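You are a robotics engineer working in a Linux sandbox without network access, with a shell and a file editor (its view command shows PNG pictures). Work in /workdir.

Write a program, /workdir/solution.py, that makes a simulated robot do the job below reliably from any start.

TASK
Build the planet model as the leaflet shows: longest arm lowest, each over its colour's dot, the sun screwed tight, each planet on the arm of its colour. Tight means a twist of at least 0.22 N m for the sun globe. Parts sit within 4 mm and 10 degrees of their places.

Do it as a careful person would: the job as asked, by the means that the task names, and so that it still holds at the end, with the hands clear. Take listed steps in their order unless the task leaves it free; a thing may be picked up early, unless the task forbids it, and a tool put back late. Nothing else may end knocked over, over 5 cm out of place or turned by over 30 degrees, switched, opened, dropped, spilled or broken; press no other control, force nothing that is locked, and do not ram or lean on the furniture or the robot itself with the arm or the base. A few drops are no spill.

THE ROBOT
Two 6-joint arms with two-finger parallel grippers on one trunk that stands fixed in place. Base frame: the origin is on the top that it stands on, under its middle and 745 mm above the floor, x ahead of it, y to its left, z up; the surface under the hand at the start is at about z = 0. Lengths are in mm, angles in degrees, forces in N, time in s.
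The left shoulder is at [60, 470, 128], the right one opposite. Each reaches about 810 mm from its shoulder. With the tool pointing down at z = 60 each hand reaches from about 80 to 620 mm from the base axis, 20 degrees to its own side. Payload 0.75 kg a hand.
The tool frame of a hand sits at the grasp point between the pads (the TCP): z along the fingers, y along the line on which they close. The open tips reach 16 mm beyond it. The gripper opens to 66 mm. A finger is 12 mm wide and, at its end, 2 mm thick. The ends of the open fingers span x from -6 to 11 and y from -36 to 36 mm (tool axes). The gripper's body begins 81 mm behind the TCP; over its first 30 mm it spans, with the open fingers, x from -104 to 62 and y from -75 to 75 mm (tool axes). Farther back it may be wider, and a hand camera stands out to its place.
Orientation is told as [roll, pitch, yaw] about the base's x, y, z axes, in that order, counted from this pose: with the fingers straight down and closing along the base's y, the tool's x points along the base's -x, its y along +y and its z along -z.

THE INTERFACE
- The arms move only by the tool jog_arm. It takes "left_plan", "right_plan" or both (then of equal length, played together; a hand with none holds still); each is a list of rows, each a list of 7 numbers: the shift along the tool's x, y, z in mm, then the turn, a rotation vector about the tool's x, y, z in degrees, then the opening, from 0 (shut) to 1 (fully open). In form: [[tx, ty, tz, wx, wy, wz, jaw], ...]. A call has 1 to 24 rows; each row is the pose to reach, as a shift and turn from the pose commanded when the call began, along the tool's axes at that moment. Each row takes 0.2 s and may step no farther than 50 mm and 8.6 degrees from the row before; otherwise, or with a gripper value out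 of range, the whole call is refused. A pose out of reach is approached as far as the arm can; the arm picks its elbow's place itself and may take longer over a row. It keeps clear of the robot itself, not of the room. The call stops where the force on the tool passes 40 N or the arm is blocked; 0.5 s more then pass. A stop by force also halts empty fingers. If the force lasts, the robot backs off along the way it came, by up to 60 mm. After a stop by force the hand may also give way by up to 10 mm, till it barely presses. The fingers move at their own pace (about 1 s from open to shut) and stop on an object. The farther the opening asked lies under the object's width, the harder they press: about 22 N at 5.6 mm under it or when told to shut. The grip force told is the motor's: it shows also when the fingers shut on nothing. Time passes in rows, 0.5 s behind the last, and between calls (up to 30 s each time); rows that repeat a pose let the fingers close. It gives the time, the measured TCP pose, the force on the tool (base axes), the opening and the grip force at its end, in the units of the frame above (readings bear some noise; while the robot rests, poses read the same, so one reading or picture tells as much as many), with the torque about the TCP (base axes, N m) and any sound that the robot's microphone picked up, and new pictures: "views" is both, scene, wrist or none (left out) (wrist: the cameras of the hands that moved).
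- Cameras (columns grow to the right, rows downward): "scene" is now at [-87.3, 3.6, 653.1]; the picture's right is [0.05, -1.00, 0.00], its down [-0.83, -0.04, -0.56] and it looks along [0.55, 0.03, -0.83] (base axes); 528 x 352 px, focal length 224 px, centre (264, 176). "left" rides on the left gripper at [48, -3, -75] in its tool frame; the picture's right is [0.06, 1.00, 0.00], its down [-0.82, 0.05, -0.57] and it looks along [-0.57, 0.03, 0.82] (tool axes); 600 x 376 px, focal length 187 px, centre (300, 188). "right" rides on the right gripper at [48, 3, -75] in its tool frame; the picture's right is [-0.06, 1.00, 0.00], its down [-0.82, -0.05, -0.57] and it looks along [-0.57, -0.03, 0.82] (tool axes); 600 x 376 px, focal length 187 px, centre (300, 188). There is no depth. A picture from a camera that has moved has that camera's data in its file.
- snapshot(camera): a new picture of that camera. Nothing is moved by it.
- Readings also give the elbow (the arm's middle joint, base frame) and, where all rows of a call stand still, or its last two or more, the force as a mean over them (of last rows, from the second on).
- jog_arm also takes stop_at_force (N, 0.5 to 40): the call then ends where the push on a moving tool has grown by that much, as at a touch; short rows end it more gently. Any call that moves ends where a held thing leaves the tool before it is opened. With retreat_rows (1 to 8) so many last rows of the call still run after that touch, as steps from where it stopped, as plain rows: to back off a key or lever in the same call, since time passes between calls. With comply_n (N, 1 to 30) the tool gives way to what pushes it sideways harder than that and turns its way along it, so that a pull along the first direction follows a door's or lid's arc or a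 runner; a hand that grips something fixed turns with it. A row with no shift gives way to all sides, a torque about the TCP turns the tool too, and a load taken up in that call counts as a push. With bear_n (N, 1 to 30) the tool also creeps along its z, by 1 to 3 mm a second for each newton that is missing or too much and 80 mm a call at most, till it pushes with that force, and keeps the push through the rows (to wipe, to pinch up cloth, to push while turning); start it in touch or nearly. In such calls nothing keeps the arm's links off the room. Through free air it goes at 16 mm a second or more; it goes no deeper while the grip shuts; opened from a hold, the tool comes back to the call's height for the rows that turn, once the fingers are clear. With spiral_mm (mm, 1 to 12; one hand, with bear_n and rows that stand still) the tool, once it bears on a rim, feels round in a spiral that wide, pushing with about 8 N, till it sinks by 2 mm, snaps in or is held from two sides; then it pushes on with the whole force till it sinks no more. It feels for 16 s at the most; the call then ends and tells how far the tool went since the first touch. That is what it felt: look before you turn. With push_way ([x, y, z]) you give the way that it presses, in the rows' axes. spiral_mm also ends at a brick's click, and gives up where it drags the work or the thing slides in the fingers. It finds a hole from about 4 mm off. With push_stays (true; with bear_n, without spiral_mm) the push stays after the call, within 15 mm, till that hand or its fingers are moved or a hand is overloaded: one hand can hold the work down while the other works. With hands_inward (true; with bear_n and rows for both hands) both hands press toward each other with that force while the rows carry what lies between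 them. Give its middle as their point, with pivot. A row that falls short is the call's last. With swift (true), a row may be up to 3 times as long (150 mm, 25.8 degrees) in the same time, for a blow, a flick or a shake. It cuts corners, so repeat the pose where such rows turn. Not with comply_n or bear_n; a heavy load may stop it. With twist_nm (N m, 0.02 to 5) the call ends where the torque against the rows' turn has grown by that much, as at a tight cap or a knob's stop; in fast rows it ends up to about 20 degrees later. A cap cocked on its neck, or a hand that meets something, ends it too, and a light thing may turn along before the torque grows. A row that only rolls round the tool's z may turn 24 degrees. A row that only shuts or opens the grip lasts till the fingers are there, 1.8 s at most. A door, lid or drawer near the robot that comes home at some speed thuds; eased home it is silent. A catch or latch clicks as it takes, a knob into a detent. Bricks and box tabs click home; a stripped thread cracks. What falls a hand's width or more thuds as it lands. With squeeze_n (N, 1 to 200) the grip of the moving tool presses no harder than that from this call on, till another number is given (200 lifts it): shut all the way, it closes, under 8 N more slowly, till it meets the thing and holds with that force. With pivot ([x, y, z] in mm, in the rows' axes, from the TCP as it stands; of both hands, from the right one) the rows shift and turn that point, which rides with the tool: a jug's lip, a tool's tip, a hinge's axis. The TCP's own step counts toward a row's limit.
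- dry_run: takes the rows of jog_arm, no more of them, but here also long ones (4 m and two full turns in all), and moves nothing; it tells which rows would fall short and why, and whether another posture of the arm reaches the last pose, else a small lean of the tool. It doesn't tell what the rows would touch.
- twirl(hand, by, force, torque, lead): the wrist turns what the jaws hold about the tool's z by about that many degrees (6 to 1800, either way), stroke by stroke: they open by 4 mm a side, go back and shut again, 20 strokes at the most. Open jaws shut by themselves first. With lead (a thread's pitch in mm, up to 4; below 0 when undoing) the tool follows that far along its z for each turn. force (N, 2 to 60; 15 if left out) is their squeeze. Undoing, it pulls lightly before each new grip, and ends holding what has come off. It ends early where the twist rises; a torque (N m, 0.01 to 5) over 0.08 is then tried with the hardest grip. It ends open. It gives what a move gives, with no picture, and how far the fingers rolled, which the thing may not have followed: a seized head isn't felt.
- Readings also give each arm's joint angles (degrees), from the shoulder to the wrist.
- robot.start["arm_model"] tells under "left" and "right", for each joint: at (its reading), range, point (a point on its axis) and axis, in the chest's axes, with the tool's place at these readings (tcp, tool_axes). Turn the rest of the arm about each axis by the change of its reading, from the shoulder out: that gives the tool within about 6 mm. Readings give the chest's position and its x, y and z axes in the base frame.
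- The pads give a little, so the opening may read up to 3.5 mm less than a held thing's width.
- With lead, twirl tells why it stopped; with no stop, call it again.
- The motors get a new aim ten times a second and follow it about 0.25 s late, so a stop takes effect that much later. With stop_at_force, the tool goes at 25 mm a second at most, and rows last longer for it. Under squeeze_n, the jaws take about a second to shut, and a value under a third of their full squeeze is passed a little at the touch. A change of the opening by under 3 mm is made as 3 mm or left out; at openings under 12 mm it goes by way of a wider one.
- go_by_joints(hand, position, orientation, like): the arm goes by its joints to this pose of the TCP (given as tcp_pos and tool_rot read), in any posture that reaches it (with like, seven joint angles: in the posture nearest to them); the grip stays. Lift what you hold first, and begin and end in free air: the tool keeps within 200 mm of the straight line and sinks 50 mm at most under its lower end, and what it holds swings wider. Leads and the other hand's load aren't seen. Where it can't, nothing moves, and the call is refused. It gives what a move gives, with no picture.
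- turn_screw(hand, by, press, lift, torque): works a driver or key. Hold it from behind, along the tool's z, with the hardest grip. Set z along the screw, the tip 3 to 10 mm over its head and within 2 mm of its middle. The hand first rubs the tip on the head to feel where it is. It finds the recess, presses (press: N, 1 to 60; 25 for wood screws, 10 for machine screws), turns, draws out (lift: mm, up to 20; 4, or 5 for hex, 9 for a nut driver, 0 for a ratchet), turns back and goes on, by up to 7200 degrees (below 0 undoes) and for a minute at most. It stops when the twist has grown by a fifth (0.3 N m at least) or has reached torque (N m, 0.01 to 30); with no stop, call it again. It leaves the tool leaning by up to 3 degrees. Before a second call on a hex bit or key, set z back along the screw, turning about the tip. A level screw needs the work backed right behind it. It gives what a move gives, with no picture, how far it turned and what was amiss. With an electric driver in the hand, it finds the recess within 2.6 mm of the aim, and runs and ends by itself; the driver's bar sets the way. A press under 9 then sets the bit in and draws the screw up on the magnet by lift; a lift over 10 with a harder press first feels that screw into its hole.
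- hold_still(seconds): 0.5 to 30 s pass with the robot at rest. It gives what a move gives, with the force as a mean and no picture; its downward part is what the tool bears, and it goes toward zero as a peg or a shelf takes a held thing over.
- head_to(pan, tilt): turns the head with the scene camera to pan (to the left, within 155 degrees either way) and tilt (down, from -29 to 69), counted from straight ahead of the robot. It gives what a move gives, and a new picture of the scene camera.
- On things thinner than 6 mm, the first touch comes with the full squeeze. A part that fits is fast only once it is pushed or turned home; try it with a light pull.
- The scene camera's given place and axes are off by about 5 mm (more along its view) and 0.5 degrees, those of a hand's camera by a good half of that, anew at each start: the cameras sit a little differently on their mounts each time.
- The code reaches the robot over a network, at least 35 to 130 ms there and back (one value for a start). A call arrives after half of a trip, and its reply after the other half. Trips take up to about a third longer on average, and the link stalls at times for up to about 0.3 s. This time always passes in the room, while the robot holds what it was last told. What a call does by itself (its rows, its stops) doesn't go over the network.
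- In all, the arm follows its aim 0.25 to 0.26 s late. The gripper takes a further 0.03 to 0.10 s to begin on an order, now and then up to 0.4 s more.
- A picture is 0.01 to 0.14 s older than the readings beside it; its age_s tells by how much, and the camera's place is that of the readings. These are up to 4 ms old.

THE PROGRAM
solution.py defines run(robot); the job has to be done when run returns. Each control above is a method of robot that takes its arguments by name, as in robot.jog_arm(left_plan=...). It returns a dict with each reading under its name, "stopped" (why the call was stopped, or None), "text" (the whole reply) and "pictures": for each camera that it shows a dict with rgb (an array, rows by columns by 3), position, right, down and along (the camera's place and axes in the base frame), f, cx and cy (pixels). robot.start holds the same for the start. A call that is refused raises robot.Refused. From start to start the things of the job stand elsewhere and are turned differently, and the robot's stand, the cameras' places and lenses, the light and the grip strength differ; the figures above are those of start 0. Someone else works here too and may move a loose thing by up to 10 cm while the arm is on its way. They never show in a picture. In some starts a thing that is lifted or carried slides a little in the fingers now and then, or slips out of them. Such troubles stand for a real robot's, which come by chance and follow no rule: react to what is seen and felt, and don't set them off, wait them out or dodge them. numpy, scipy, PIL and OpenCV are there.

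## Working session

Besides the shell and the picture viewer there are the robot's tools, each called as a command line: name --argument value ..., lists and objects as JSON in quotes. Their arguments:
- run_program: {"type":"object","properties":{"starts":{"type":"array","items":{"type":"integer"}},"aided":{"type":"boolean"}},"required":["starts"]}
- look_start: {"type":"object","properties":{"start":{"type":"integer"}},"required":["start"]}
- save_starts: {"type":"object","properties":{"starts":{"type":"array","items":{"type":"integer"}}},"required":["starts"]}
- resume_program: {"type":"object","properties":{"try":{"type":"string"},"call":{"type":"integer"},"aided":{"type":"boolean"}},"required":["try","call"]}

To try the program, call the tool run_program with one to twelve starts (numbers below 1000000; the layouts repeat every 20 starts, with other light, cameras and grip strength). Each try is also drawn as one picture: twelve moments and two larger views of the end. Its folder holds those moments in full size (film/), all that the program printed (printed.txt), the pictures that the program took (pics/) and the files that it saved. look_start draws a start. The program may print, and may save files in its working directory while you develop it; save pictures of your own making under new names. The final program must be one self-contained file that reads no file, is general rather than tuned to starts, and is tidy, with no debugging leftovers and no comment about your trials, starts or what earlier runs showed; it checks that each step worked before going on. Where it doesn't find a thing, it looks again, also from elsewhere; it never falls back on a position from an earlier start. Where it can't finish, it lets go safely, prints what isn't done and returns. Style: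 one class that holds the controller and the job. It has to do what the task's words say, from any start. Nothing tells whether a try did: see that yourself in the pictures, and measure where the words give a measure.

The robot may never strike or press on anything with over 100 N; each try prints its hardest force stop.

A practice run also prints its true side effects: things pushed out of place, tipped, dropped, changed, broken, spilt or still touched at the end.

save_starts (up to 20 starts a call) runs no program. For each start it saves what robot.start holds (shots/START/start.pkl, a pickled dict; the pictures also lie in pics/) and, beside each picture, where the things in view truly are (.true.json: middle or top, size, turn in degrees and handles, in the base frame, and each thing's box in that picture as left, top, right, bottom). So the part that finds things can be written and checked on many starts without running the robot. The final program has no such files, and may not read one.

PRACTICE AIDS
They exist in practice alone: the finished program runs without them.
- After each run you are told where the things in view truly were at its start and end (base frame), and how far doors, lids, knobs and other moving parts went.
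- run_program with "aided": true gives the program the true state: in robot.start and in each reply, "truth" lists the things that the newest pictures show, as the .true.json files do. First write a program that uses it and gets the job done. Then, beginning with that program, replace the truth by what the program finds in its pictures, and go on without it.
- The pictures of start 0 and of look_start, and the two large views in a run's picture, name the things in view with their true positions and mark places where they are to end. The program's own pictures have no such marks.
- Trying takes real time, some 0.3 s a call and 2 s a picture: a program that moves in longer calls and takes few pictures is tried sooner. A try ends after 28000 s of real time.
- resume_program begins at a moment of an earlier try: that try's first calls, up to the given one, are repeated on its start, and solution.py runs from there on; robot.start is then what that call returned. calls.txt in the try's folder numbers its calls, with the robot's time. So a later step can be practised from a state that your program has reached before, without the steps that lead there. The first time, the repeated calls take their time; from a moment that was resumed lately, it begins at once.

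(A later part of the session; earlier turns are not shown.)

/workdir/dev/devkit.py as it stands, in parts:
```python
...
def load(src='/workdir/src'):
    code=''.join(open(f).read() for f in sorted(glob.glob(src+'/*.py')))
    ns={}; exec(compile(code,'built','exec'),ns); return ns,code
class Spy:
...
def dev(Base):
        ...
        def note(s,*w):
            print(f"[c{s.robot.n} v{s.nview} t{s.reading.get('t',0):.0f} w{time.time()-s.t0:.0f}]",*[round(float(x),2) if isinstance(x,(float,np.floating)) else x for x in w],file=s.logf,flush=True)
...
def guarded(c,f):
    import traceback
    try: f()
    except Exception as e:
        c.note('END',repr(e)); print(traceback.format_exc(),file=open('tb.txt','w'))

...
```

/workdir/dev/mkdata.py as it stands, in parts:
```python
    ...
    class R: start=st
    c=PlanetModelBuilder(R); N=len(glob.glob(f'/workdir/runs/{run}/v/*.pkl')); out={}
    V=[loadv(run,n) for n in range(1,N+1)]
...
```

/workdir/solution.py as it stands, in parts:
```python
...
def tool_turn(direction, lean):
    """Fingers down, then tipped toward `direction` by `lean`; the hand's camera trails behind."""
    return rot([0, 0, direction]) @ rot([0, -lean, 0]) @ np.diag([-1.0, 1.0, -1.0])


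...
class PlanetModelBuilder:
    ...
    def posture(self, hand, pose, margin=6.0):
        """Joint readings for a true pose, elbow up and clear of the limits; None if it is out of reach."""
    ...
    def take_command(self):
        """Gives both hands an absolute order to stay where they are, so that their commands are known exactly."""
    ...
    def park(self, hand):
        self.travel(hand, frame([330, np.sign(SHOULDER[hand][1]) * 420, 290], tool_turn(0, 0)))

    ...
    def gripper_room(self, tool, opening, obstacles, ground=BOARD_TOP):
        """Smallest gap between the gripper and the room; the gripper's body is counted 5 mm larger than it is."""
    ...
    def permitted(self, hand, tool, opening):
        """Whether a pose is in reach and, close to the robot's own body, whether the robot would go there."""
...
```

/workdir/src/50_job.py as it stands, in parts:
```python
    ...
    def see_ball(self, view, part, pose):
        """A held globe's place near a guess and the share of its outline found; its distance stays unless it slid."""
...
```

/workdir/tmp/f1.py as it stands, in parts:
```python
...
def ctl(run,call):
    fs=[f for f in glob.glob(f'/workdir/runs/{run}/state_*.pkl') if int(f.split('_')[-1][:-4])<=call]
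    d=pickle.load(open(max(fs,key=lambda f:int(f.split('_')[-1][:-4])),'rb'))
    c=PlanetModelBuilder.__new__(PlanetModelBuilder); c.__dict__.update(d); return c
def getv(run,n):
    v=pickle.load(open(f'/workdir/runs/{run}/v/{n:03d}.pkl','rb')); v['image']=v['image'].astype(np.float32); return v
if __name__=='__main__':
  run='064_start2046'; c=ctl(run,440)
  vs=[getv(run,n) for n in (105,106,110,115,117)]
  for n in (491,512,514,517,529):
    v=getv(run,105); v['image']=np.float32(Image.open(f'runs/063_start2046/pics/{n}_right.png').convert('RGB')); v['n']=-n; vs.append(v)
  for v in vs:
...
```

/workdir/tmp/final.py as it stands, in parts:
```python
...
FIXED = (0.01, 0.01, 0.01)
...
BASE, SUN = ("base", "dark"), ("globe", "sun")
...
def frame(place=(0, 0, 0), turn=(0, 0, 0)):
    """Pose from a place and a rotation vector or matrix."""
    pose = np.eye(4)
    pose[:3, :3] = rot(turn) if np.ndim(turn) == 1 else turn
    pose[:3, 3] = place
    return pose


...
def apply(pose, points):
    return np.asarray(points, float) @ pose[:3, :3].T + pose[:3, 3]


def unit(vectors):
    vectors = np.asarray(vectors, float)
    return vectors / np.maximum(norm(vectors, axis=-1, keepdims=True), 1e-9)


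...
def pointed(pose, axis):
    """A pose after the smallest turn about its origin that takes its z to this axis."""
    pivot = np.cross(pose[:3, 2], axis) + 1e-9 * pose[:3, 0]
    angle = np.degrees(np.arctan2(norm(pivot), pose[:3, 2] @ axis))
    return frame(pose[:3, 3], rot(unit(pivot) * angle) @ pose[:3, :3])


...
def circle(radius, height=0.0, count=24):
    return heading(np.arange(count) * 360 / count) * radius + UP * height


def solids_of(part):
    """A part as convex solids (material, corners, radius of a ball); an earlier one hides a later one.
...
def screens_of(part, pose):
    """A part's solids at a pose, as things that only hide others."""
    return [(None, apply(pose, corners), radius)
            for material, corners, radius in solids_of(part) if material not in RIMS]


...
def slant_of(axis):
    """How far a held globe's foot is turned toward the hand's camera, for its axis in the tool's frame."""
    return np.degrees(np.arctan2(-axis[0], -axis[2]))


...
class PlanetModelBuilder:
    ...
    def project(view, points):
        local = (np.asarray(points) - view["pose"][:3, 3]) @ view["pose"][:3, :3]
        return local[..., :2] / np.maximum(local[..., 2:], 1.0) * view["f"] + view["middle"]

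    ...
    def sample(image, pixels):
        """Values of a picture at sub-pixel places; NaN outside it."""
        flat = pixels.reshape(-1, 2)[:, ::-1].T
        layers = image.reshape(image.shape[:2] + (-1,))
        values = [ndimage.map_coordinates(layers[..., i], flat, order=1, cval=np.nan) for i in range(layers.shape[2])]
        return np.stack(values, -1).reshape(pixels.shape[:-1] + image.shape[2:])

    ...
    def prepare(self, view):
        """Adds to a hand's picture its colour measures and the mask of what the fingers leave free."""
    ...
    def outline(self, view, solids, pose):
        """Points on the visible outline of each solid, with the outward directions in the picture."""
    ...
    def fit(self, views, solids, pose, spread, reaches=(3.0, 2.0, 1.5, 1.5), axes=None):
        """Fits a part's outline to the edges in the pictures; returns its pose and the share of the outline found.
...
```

View /workdir/tmp/m.png

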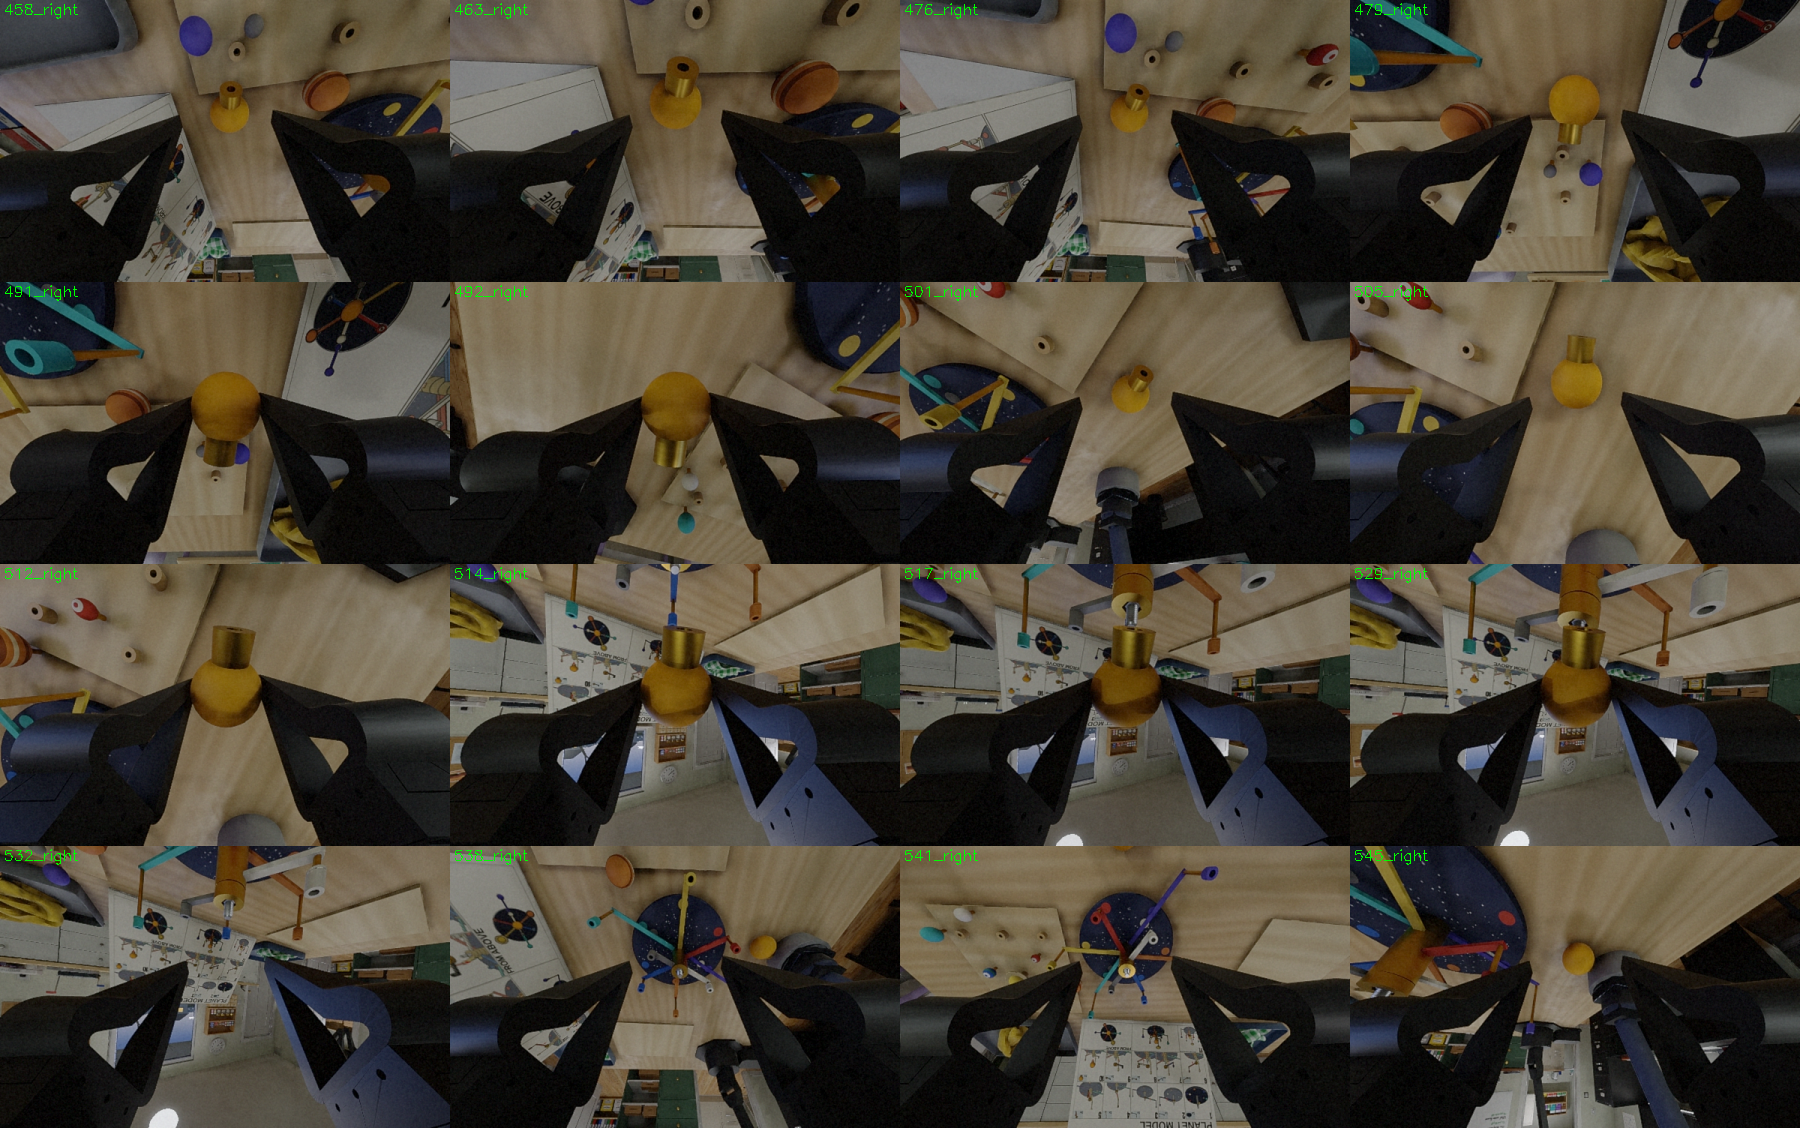

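```bash
cd /workdir && cat > tmp/f2.py <<'E'
import sys; sys.path.insert(0,'/workdir/tmp')
from f1 import *
run='064_start2046'; c=ctl(run,440)
vs=[getv(run,n) for n in (110,115)]
for n in (512,514,517):
    v=getv(run,105); v['image']=np.float32(Image.open(f'runs/063_start2046/pics/{n}_right.png').convert('RGB')); v['n']=-n; vs.append(v)
rows=[]
for v in vs:
    pose=v['tool']@frame([1.7,0,6.7]); pose,s=c.see_ball(v,SUN,pose); row=[]
    print(v['n'], (inv(v['tool'])@pose)[:3,3], s)
    solids=screens_of(SUN,np.eye(4))[:-1]+solids_of(SUN)[-1:]
    for sl in (40,55,70,85,100):
      best=None
      for ay in (-0.15,0,0.15):
        ax=v['tool'][:3,:3]@-unit([np.sin(np.radians(sl)),ay,np.cos(np.radians(sl))])
        f,sup=c.fit([v],solids,pointed(pose,ax),[*FIXED,6,6,6],(4,2,1.5,1.2))
        if best is None or sup>best[1]: best=(f,sup)
      f,sup=best
      S=3; x0,y0=240,65
      im=cv2.resize(np.uint8(255*(v['image'][y0:y0+110,x0:x0+130]/255)**0.7),None,fx=S,fy=S,interpolation=cv2.INTER_CUBIC)[:,:,::-1].copy()
      for m,p,n in c.outline(v,solids_of(SUN),f):
        for q in c.project(v,apply(f,p)): cv2.circle(im,(int((q[0]-x0+.5)*S),int((q[1]-y0+.5)*S)),1,(0,255,0),-1)
      cv2.putText(im,f'{v["n"]} {sl}>{slant_of(f[:3,2]@v["tool"][:3,:3]):.0f}:{sup:.2f}',(3,14),0,0.5,(0,255,255),1); row.append(im)
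    rows.append(np.hstack(row))
cv2.imwrite('tmp/m.png',np.vstack(rows))
E
python tmp/f2.py
```

```text
110 [ 1.68 -0.07  6.69] 0.7284768211920529
115 [ 1.81 -0.11  6.76] 0.76
-512 [1.21 0.11 6.43] 0.6510067114093959
-514 [0.78 0.16 6.88] 0.4594594594594595
-517 [0.77 0.06 6.73] 0.48299319727891155
```

View /workdir/tmp/m.png

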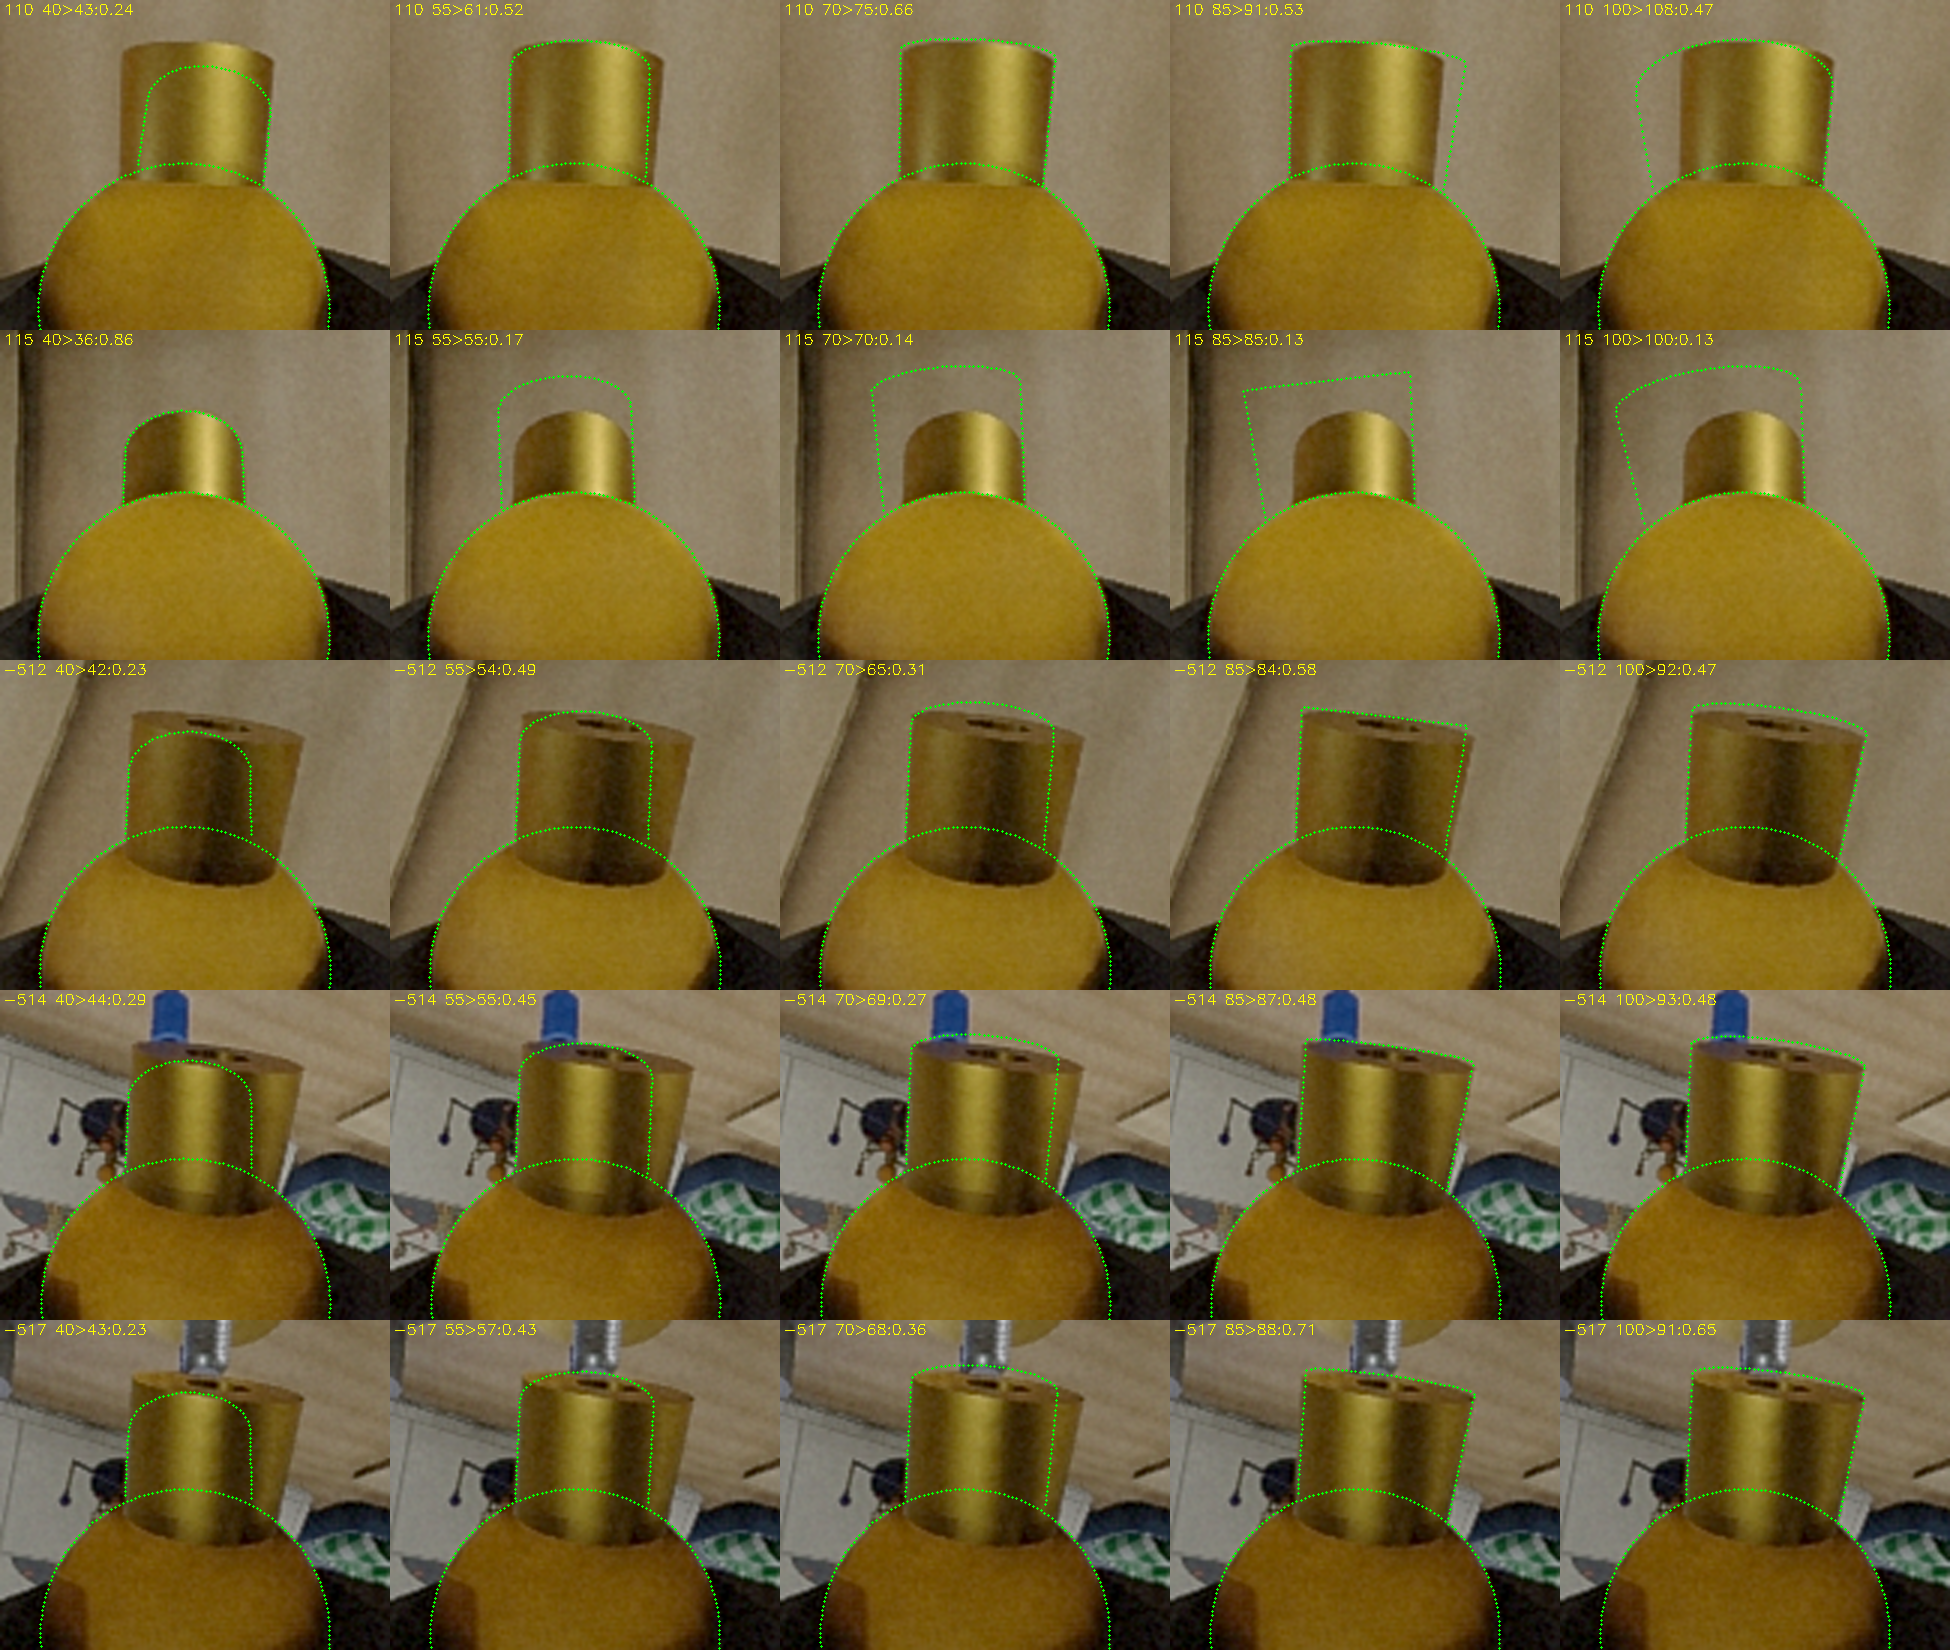

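```bash
cd /workdir && cat > tmp/f3.py <<'E'
import re,glob,numpy as np
from collections import defaultdict
first=defaultdict(list)
for f in sorted(glob.glob('runs/04[2-8]_*/log.txt')+glob.glob('runs/064_*/log.txt')):
    L=open(f).read().split('\n'); prev=None; fresh=False
    for i,l in enumerate(L):
        if '] gripped (\'globe\'' in l: prev=None; fresh=True
        m=re.search(r"\[(c\d+ v\d+).*held \('globe', '(\w+)'\) \[([^\]]*)\] \[([^\]]*)\]",l)
        if m:
            ax=np.array(m[4].split(),float); sl=np.degrees(np.arctan2(-ax[0],-ax[2]))
            ft=re.search(r'foot (\w+) ([\d.]+)',L[i-1])
            if ft:
                if fresh: first[m[2]].append(float(ft[2]))
                if ft[1]=='True' and (prev is None or abs(prev-sl)>8):
                    nxt=next((re.sub(r'\[c.*?\] ','',x)[:50] for x in L[i+1:] if re.search('mounted|put down|TROUBLE',x)),'')
                    print(f[5:-8],m[1],m[2],'prev',None if prev is None else round(prev),'->',round(sl),round(ax[1],2),ft[2],'|',nxt)
            prev=sl; fresh=False
for k,v in first.items(): print(k,len(v),np.percentile(v,[0,5,15,25,50,90]).round(2))
E
python tmp/f3.py
```

```text
044_start31 c826 v196 red prev None -> -74 0.02 0.67 | put down ('globe', 'red') [ 362.56 -415.26    8.7 
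044_start34 c775 v160 orange prev None -> 93 -0.0 0.3 | put down ('globe', 'orange') [ 137.79 -190.39   18
044_start39 c434 v102 sun prev None -> -96 0.0 0.3 | put down ('globe', 'sun') [ 409.58 -382.74   29.25
044_start39 c620 v134 white prev None -> 40 -0.17 0.67 | mounted ('globe', 'white') [-0.72  0.01  0.78] 0.8
044_start39 c773 v166 orange prev 29 -> 58 -0.07 0.31 | TROUBLE the orange globe has moved in the fingers
044_start39 c775 v167 orange prev 58 -> 29 0.0 0.56 | TROUBLE the orange globe has moved in the fingers
044_start39 c782 v169 orange prev 29 -> 63 -0.08 0.36 | TROUBLE the orange globe has moved in the fingers
044_start39 c784 v170 orange prev 63 -> 29 -0.01 0.6 | mounted ('globe', 'orange') [-0.72 -0.94  1.2 ] 0.
044_start42 c745 v155 red prev None -> -74 -0.21 0.6 | put down ('globe', 'red') [ 170.65 -223.39    9.09
044_start42 c893 v181 orange prev 29 -> 67 -0.1 0.37 | TROUBLE the orange globe has moved in the fingers
044_start42 c895 v182 orange prev 67 -> 27 -0.01 0.47 | mounted ('globe', 'orange') [-0.71 -0.27  0.87] 0.
044_start42 c1052 v202 teal prev None -> -6 -0.0 0.3 | put down ('globe', 'teal') [ 426.77 -207.65   23.8
044_start47 c573 v129 grey prev None -> 52 0.08 0.56 | TROUBLE the grey globe has moved in the fingers
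044_start47 c841 v166 red prev None -> -24 -0.01 0.3 | put down ('globe', 'red') [ 186.88 -192.32    9.03
045_start40 c555 v130 grey prev None -> 50 0.14 0.39 | TROUBLE the grey globe has moved in the fingers
045_start40 c567 v134 grey prev 50 -> 40 0.12 0.53 | put down ('globe', 'grey') [ 329.4  -416.41   17.6
045_start40 c811 v186 orange prev None -> 34 0.35 0.57 | mounted ('globe', 'orange') [-1.28 -0.59  2.05] 0.
045_start40 c898 v202 teal prev None -> 35 0.01 0.43 | mounted ('globe', 'teal') [ 0.02 -0.08  0.61] 0.79
045_start46 c432 v108 sun prev None -> 92 -0.0 0.3 | put down ('globe', 'sun') [ 139.06 -175.51   25.37
045_start54 c831 v171 orange prev None -> 30 -0.16 0.62 | mounted ('globe', 'orange') [-0.87 -0.43  1.36] 0.
046_start162 c623 v133 grey prev None -> 30 0.01 0.31 | mounted ('globe', 'grey') [-0.04  0.3   0.38] 0.58
046_start162 c998 v191 teal prev None -> -7 -0.0 0.3 | put down ('globe', 'teal') [ 393.5  -193.46   22.8
046_start162 c1019 v196 teal prev None -> 146 -0.01 0.3 | put down ('globe', 'teal') [ 394.29 -192.78   14.6
046_start162 c1043 v201 teal prev None -> 132 -0.01 0.3 | put down ('globe', 'teal') [ 395.5  -192.4    13.9
046_start162 c1067 v206 teal prev None -> 133 0.0 0.3 | put down ('globe', 'teal') [ 393.8  -190.97   14.0
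046_start162 c1089 v211 teal prev None -> 35 0.2 0.35 | mounted ('globe', 'teal') [ 0.02 -0.56  2.07] 0.8
046_start166 c464 v109 sun prev None -> 93 -0.0 0.3 | put down ('globe', 'sun') [ 139.15 -175.63   22.77
046_start167 c398 v102 sun prev None -> 81 -0.09 0.8 | put down ('globe', 'sun') [ 137.76 -174.5    24.62
046_start167 c444 v112 sun prev None -> 33 -0.0 0.3 | TROUBLE the sun has moved in the fingers
046_start167 c446 v113 sun prev 33 -> 50 0.05 0.44 | TROUBLE the sun has moved in the fingers
046_start167 c850 v155 red prev None -> -31 0.01 0.3 | put down ('globe', 'red') [ 186.71 -192.94    9.68
046_start171 c518 v119 sun prev None -> 34 0.06 0.75 | mounted ('globe', 'sun') [-0.64  0.27 -1.03] 0.8
046_start173 c768 v177 yellow prev None -> -41 0.0 0.3 | put down ('globe', 'yellow') [ 139.17 -191.45   24
046_start174 c719 v156 orange prev None -> 74 0.0 0.3 | put down ('globe', 'orange') [ 138.04 -191.07   17
064_start2046 c440 v105 sun prev None -> 85 -0.0 0.3 | put down ('globe', 'sun') [ 139.36 -208.66   23.73
064_start2046 c464 v110 sun prev None -> 91 -0.07 0.51 | put down ('globe', 'sun') [ 138.1  -207.12   24.62
064_start2046 c821 v178 orange prev None -> 40 -0.13 0.72 | mounted ('globe', 'orange') [-0.13 -0.59  0.77] 0.
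sun 55 [0.3  0.3  0.52 0.76 0.8  0.85]
grey 41 [0.31 0.44 0.58 0.62 0.64 0.66]
white 38 [0.46 0.48 0.62 0.65 0.67 0.68]
blue 44 [0.45 0.52 0.57 0.6  0.63 0.68]
red 42 [0.3  0.44 0.6  0.62 0.64 0.67]
orange 42 [0.3  0.43 0.57 0.58 0.6  0.62]
yellow 38 [0.3  0.63 0.65 0.66 0.68 0.72]
teal 43 [0.3  0.3  0.49 0.64 0.68 0.7 ]
purple 37 [0.53 0.62 0.64 0.66 0.68 0.69]
```

```bash
cd /workdir && cat > tmp/f4.py <<'E'
import sys; sys.path.insert(0,'/workdir/tmp')
from f1 import *
run='064_start2046'; c=ctl(run,440)
cands=[]
for f in sorted(glob.glob(f'runs/{run}/v/*.pkl')):
    n=int(f.split('/')[-1][:-4])
    if n<36: continue
    v=getv(run,n)
    if v['camera']=='scene': continue
    P=np.array([[0,0,20.],[0,0,90]]); q=c.project(v,P); d=apply(inv(v['pose']),P)[:,2]
    if (d>30).all() and (abs(q[:,0]-300)<250).all() and (q[:,1]>5).all() and (q[:,1]<300).all():
        c.prepare(v)
        if c.sample(v['free'],q).min()>0.9: cands.append((norm(v['pose'][:3,3]),n,v))
cands.sort(key=lambda t:t[0]); print([(round(a),n) for a,n,_ in cands])
ims=[]
for _,n,v in cands[:6]:
    S=4; q=c.project(v,np.array([[0,0,50.]]))[0]; x0=int(np.clip(q[0]-75,0,450)); y0=int(np.clip(q[1]-70,0,236))
    im=cv2.resize(np.uint8(255*(v['image'][y0:y0+140,x0:x0+150]/255)**0.55),None,fx=S,fy=S,interpolation=cv2.INTER_CUBIC)[:,:,::-1].copy()
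    for r,z,col in ((45,0,(0,255,0)),(45,25,(0,255,255)),(25,50,(255,255,0)),(20,100,(255,0,255)),(20,150,(0,0,255))):
        for q in c.project(v,circle(r,z,40)): cv2.circle(im,(int((q[0]-x0+.5)*S),int((q[1]-y0+.5)*S)),1,col,-1)
    cv2.putText(im,str(n),(3,14),0,0.5,(0,255,255),1); ims.append(im)
while len(ims)<6: ims.append(ims[0]*0)
cv2.imwrite('tmp/m.png',np.vstack([np.hstack(ims[:3]),np.hstack(ims[3:6])]))
E
python tmp/f4.py
```

```text
[(253, 211), (264, 210), (287, 212), (299, 209), (374, 88), (376, 40), (394, 137), (394, 139), (399, 136), (400, 138), (407, 122), (417, 213), (422, 135)]
```

View /workdir/tmp/m.png

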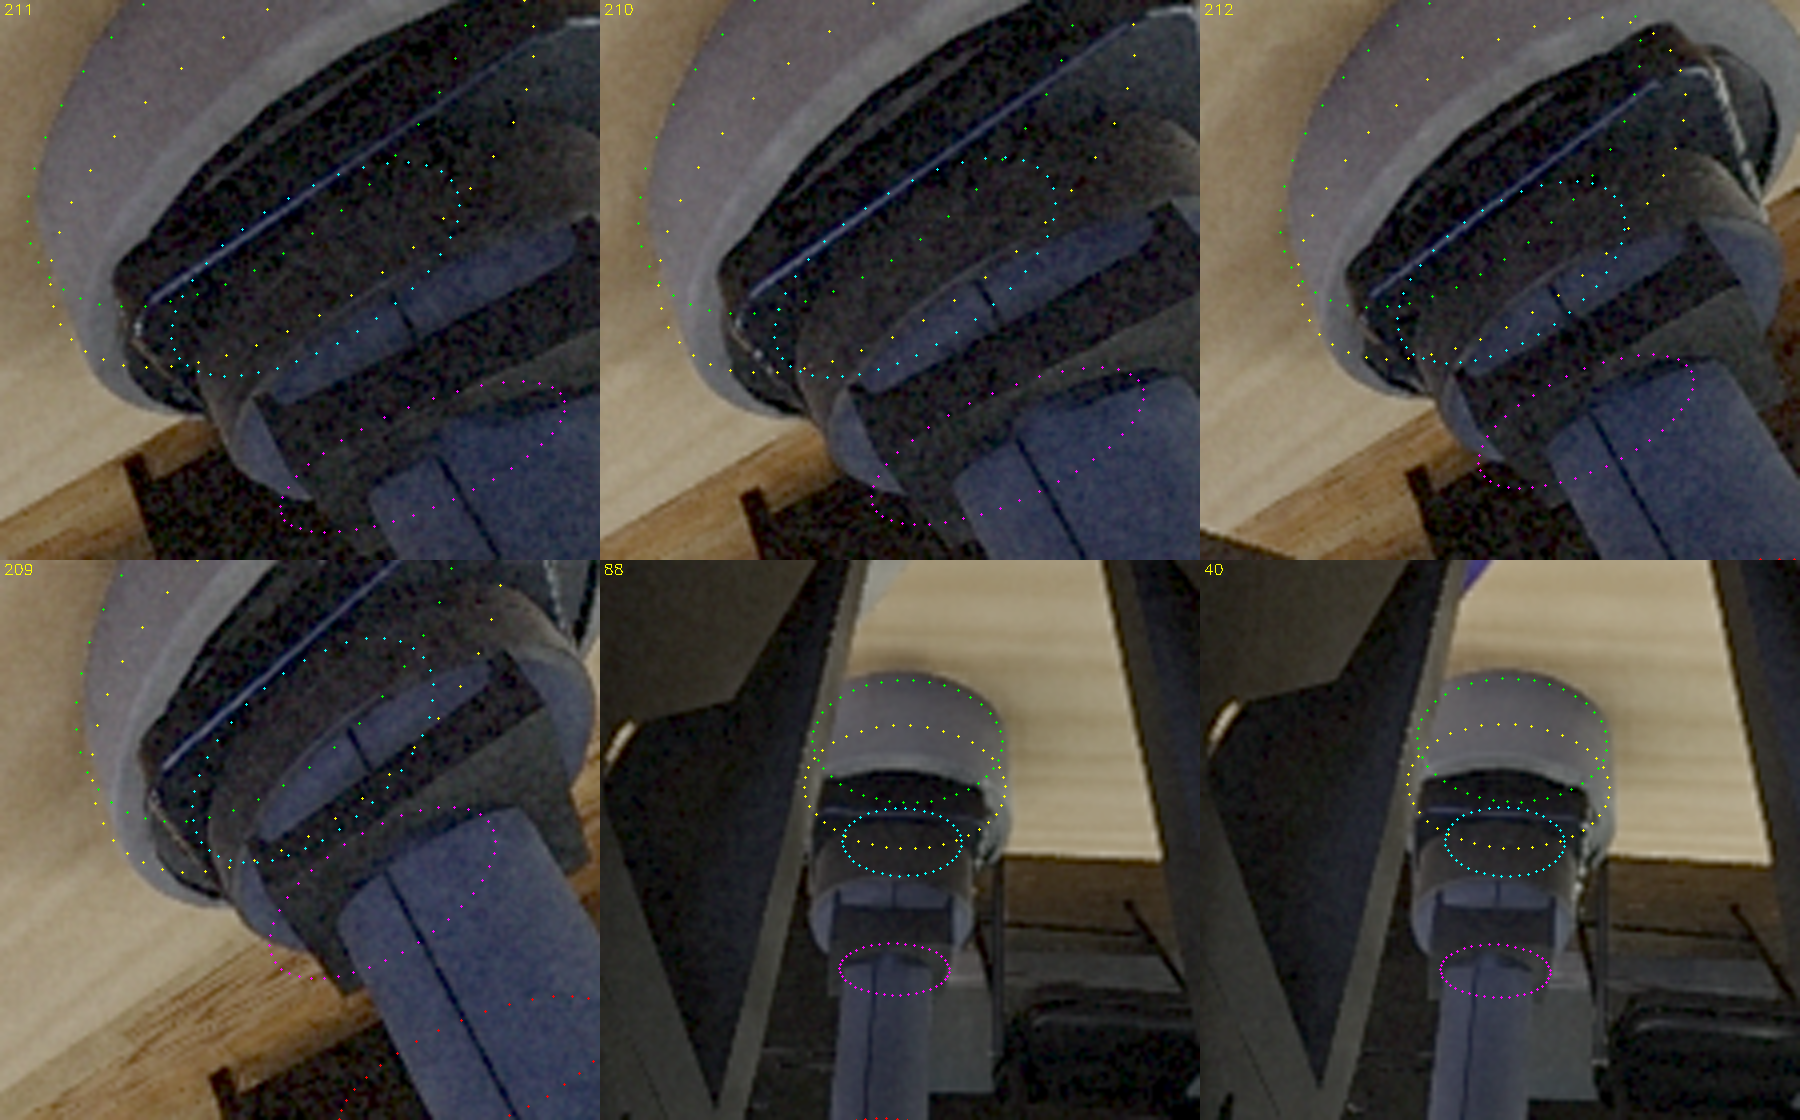

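```bash
cd /workdir && cat dev/devkit.py tmp/sol_main.py tmp/sol_one.py tmp/ed.py; ls tmp/sol_*.py
```

```text
"""development harness: logs, saves views and state"""
import re,sys,glob,pickle,time,os
import numpy as np
np.set_printoptions(precision=2,suppress=True,linewidth=220)
def load(src='/workdir/src'):
    code=''.join(open(f).read() for f in sorted(glob.glob(src+'/*.py')))
    ns={}; exec(compile(code,'built','exec'),ns); return ns,code
class Spy:
    def __init__(s,robot): s._r=robot; s.start=robot.start; s.Refused=robot.Refused; s.n=0
    def __getattr__(s,k):
        f=getattr(s._r,k)
        def g(**a):
            r=f(**a); s.n+=1
            print(s.n,k,' / '.join(l for l in r['text'].split('\n') if not re.match(r'(t|left_[\w ]+|right_[\w ]+|chest \w+|head pan, tilt):',l)),file=open('texts.txt','a'))
            return r
        return g
def find_state(r):
    me=np.r_[r['t'],r['left_joint angles'],r['right_joint angles']]; best=(1e9,None)
    for f in sorted(glob.glob('/workdir/runs/*/states.txt')):
        for l in open(f):
            w=l.split(); d=abs(np.array(w[1:],float)-me).sum()
            if d<=best[0]: best=(d,f.replace('states.txt',f'state_{w[0]}.pkl'))
    print('resumed',best); return best[1]
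def dev(Base):
    class Dev(Base):
        def __init__(s,robot,state=None):
            s.logf=open('log.txt','a'); s.nview=0; os.makedirs('v',exist_ok=True); s.t0=time.time()
            robot=Spy(robot)
            if state is None and robot.start['t']>0: state=find_state(robot.start)
            if state is None: super().__init__(robot)
            else:
                d=pickle.load(open(state,'rb')); robot.n=d.pop('_n'); s.failures=0; s.__dict__.update(d); s.robot=robot; s.reading={**s.reading,**robot.start}
        def note(s,*w):
            print(f"[c{s.robot.n} v{s.nview} t{s.reading.get('t',0):.0f} w{time.time()-s.t0:.0f}]",*[round(float(x),2) if isinstance(x,(float,np.floating)) else x for x in w],file=s.logf,flush=True)
        def view(s,c):
            v=super().view(c); s.nview+=1; v['n']=s.nview
            pickle.dump({**v,'image':v['image'].astype('u1'),'truth':s.reading.get('truth'),'call':s.robot.n},open(f'v/{s.nview:03d}.pkl','wb'))
            return v
        def send(s,hand,commands,look=False,**o):
            q0,c0=s.joints(hand),s.command[hand]
            r=super().send(hand,commands,look,**o)
            pickle.dump(dict(hand=hand,q0=q0,c0=c0,cmds=np.array(commands),q1=s.joints(hand),held=s.held.get(hand,[None])[0],by=sys._getframe(2).f_code.co_name,up=sys._getframe(3).f_code.co_name,n=s.robot.n,force=s.reading[hand+'_force'],torque=s.reading[hand+'_ft_torque']),open('moves.pkl','ab'))
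            return r
        def save(s,name):
            d={k:v for k,v in s.__dict__.items() if k not in('robot','logf','t0')}; d['_n']=s.robot.n; d['trouble']=d['trouble'] and str(d['trouble'])
            pickle.dump(d,open(f'state_{name}.pkl','wb')); s.note('STATE',name)
            print(name,s.reading['t'],*s.reading['left_joint angles'],*s.reading['right_joint angles'],file=open('states.txt','a'))
        def checkpoint(s,part): s.save(f"{s.robot.n}")
        def truth(s,name,r=None):
            for t in (r or s.reading).get('truth') or []:
                if t['name'].startswith(name): return t
    return Dev

def guarded(c,f):
    import traceback
    try: f()
    except Exception as e:
        c.note('END',repr(e)); print(traceback.format_exc(),file=open('tb.txt','w'))

def at_call(Base,robot,run,call,trouble=None):
    """controller for a moment of a try that has no state of its own"""
    fs=[f for f in glob.glob(f'/workdir/runs/{run}/state_*.pkl') if int(f.split('_')[-1][:-4])<=call]
    c=dev(Base)(robot,max(fs,key=lambda f:int(f.split('_')[-1][:-4]))); f=open(f'/workdir/runs/{run}/moves.pkl','rb')
    while 1:
        try: m=pickle.load(f)
        except EOFError: break
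        if c.robot.n<m['n']<=call: c.command[m['hand']]=m['cmds'][-1]
    c.robot.n=call; c.trouble=trouble
    return c

def auto(Base,robot):
    """find the try and call that this resume starts from; take over a trouble logged at that call"""
    r=robot.start; best=(1e9,)
    for d in sorted(glob.glob('/workdir/runs/0[3-9]*')+glob.glob('/workdir/runs/1*')):
        if not(os.path.exists(d+'/calls.txt') and os.path.exists(d+'/moves.pkl')): continue
        ns=[int(w[0]) for w in map(str.split,open(d+'/calls.txt')) if w and w[0].isdigit() and abs(float(w[1])-r['t'])<0.11]
        if not ns: continue
        f=open(d+'/moves.pkl','rb')
        while 1:
            try: m=pickle.load(f)
            except EOFError: break
            if abs(m['n']-ns[-1])<6:
                e=abs(np.delete(r[m['hand']+'_joint angles'],2)-m['q1']).sum()
                if e<=best[0]: best=(e,d.split('/')[-1],ns[-1])
    _,run,call=best; print(best)
    tr=[l.split('TROUBLE')[1] for l in open(f'/workdir/runs/{run}/log.txt') if l.startswith(f'[c{call} ') and 'TROUBLE' in l]
    return at_call(Base,robot,run,call,tr[0] if tr else None)
import sys; sys.path.insert(0,'/workdir/dev')
import devkit; ns,_=devkit.load(); globals().update(ns)
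def run(robot):
    c=devkit.dev(PlanetModelBuilder)(robot)
    devkit.guarded(c,c.build)
import sys; sys.path.insert(0,'/workdir/dev')
import devkit; ns,_=devkit.load(); globals().update(ns)
def run(robot):
    c=devkit.auto(PlanetModelBuilder,robot)
    devkit.guarded(c,lambda:c.install(next(p for p in PARTS if not c.done(p))))
def sub(f,a,b,n=1):
    f=[x for x in __import__('glob').glob('/workdir/src/*.py') if x.split('/')[-1].startswith(str(f))][0]
    s=open(f).read(); assert s.count(a)>=1,(f,a); open(f,'w').write(s.replace(a,b,n))
def method(name,new):
    """replace a method (or delete with '')"""
    import glob,re
    for f in sorted(glob.glob('/workdir/src/*.py')):
        s=open(f).read(); m=re.search(r'(    @staticmethod\n)?    def %s\('%name,s)
        if m:
            e=re.compile(r'\n(    @staticmethod|    def |    # ---)').search(s,m.end()); j=e.start()+1 if e else len(s)
            new=new.strip('\n'); open(f,'w').write(s[:m.start()]+(new+('\n\n' if e else '\n') if new else '')+s[j:]); return
    raise KeyError(name)
tmp/sol_main.py
tmp/sol_map.py
tmp/sol_one.py
tmp/sol_probe.py
tmp/sol_probe2.py
```

```bash
cd /workdir && cat > tmp/sol_mast.py <<'E'
import sys; sys.path.insert(0,'/workdir/dev')
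import devkit; ns,_=devkit.load(); globals().update(ns)
def run(robot):
    c=devkit.dev(PlanetModelBuilder)(robot)
    def go():
        c.base=frame([250,0,0]); c.take_command(); c.park('right'); c.park('left')
        mast=np.array([[0,0,z,np.interp(z,[50,130],[47,22])] for z in range(0,600,15)])
        for place in ([70,0,24],[50,-50,24],[100,0,12]):
            c.note('PLACE',place, list(range(-48,61,12)))
            for way in range(0,360,30):
                row=[]
                for lean in range(-48,61,12):
                    tool=frame(place,tool_turn(way,lean))@frame([-2,0,-7])
                    room=c.gripper_room(tool,58,mast,0)
                    if room<1.5: row.append('   .'); continue
                    if c.posture('right',tool) is None: row.append('   -'); continue
                    row.append(f"{room:3.0f}"+('Y' if c.permitted('right',tool,58) else 'n'))
                c.note(f'{way:4d}',' '.join(row))
    devkit.guarded(c,go)
E
cp tmp/sol_mast.py solution.py
```

```text
(no output)
```

run_program --starts '[0]' --aided true

```text
start 0: the program ran to its end; ended at 9 s after 34 calls; force stops 0; side effects: none; picture: runs/065_start0/film.png
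truly, at the start (base frame, mm): planet model base middle [354.0, 97.0, 60.0], turned -38.0 degrees; purple planet arm middle [302.0, 352.0, 55.0], turned 1.0 degrees; neptune globe middle [364.0, -173.0, 27.0], turned 107.0 degrees; teal planet arm middle [292.0, 468.0, 50.0], turned 1.0 degrees; uranus globe middle [183.0, -440.0, 10.0], turned -36.0 degrees; yellow planet arm middle [286.0, 294.0, 44.0], turned 1.0 degrees; saturn globe middle [340.0, -265.0, 33.0], turned 180.0 degrees; orange planet arm middle [277.0, 410.0, 39.0], turned 1.0 degrees; jupiter globe middle [422.0, -147.0, 34.0], turned 142.0 degrees; red planet arm middle [443.0, 412.0, 33.0], turned -179.0 degrees; mars globe middle [255.0, -298.0, 23.0], turned -67.0 degrees; blue planet arm middle [451.0, 296.0, 28.0], turned -179.0 degrees; earth globe middle [340.0, -345.0, 27.0], turned 180.0 degrees; white planet arm middle [455.0, 470.0, 22.0], turned -179.0 degrees; venus globe middle [191.0, -185.0, 25.0], turned 175.0 degrees; grey planet arm middle [463.0, 354.0, 17.0], turned -179.0 degrees
truly, at the end (base frame, mm): planet model base middle [354.0, 97.0, 60.0], turned -38.0 degrees; purple planet arm middle [302.0, 352.0, 55.0], turned 1.0 degrees; neptune globe middle [364.0, -173.0, 27.0], turned 107.0 degrees; teal planet arm middle [292.0, 468.0, 50.0], turned 1.0 degrees; uranus globe middle [183.0, -440.0, 10.0], turned -36.0 degrees; yellow planet arm middle [286.0, 294.0, 44.0], turned 1.0 degrees; saturn globe middle [340.0, -265.0, 33.0], turned 180.0 degrees; orange planet arm middle [277.0, 410.0, 39.0], turned 1.0 degrees; jupiter globe middle [422.0, -147.0, 34.0], turned 142.0 degrees; red planet arm middle [443.0, 412.0, 33.0], turned -179.0 degrees; mars globe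 middle [255.0, -298.0, 23.0], turned -67.0 degrees; blue planet arm middle [451.0, 296.0, 28.0], turned -179.0 degrees; earth globe middle [340.0, -345.0, 27.0], turned 180.0 degrees; white planet arm middle [455.0, 470.0, 22.0], turned -179.0 degrees; venus globe middle [191.0, -185.0, 25.0], turned 175.0 degrees; grey planet arm middle [463.0, 354.0, 17.0], turned -179.0 degrees
```

```bash
cd /workdir && cp tmp/final_063.py solution.py; d=$(ls -d runs/065_*); sed 's/^\[[^]]*\]//' $d/log.txt; grep -o "fall short.*" $d/texts.txt | cut -c1-230 | sed 's/[0-9]\+/N/g' | sort | uniq -c | sort -rn | head
```

```text
 PLACE [70, 0, 24] [-48, -36, -24, -12, 0, 12, 24, 36, 48, 60]
    0    .  14Y  14Y    .    .    .    .    .    .    .
   30    .   3n   3n    .    .    .    .    .    .    .
   60    .    .    .    .    .    .    .    .    .    .
   90    .    .    .    .    .    .    .    .    .    .
  120    .    .    .    .    .    .    .    .    .    .
  150    .    .    .    .    .    .    .    .   4n    .
  180    .    .    .    .    .    .    .  10Y   9Y    .
  210    .    .    .    .    .    .    .    .   4n    .
  240    .    .    .    .    .    .    .    .    .    .
  270    .    .    .    .    .    .    .    .    .    .
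  300    .    .    .    .    .    .    .    .    .    .
  330    .   3n   3n    .    .    .    .    .    .    .
 PLACE [50, -50, 24] [-48, -36, -24, -12, 0, 12, 24, 36, 48, 60]
    0    .    .    .    .    .    .    .    .    .    .
   30    .    .    .    .    .    .    .    .    .    .
   60    .    .    .    .    .    .    .    .    .    .
   90    .    .    .    .    .    .    .    .    .    .
  120    .    .    .    .    .    .    .   8n    -    .
  150    .    .    .    .    .    .    .   8Y  12Y    .
  180    .    .    .    .    .    .    .    .    .    .
  210    .    .    .    .    .    .    .    .    .    .
  240    .    .    .    .    .    .    .    .    .    .
  270    .    .    .    .    .    .    .    .    .    .
  300    .  11n  12n    .    .    .    .    .    .    .
  330    .  11n  12Y    .    .    .    .    .    .    .
 PLACE [100, 0, 12] [-48, -36, -24, -12, 0, 12, 24, 36, 48, 60]
    0    .   2Y   2Y   2Y    .    .    .    .    .    .
   30    .   2Y   2Y   2Y   3Y    .    .    .    .    .
   60    .    .   2Y    .    .    .    .    .    .    .
   90    .    .    .    .    .    .    .    .    .    .
  120    .    .    .    .    .    .    .    .    .    .
  150    .    .    .    .    .    .    .    .    .    .
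  180    .    .    .    .    .    .    .    .    .    .
  210    .    .    .    .    .    .    .    .    .    .
  240    .    .    .    .    .    .    .    .    .    .
  270    .    .    .    .    .    .    .    .    .    .
  300    .    .   2Y    .    .    .    .    .    .    .
  330    .   2Y   2Y   2Y   3Y    .    .    .    .    .
      5 fall short: row N, N (row N: the arm would meet the robot's body; short by N.N mm and N.N degrees; another posture of the arm reaches the last pose)
      2 fall short: row N, N, N (row N: the arm would meet the robot's body; short by N.N mm and N.N degrees; another posture of the arm reaches the last pose)
      2 fall short: row N (row N: the arm would meet the robot's body; short by N.N mm and N.N degrees; another posture of the arm reaches the last pose)
      1 fall short: row N, N, N (row N: the arm would meet the robot's body; short by N.N mm and N.N degrees; no clear posture reaches the last pose from here; it does with the tool turned by [-N.N, N.N, N.N] degrees about the base ax
```

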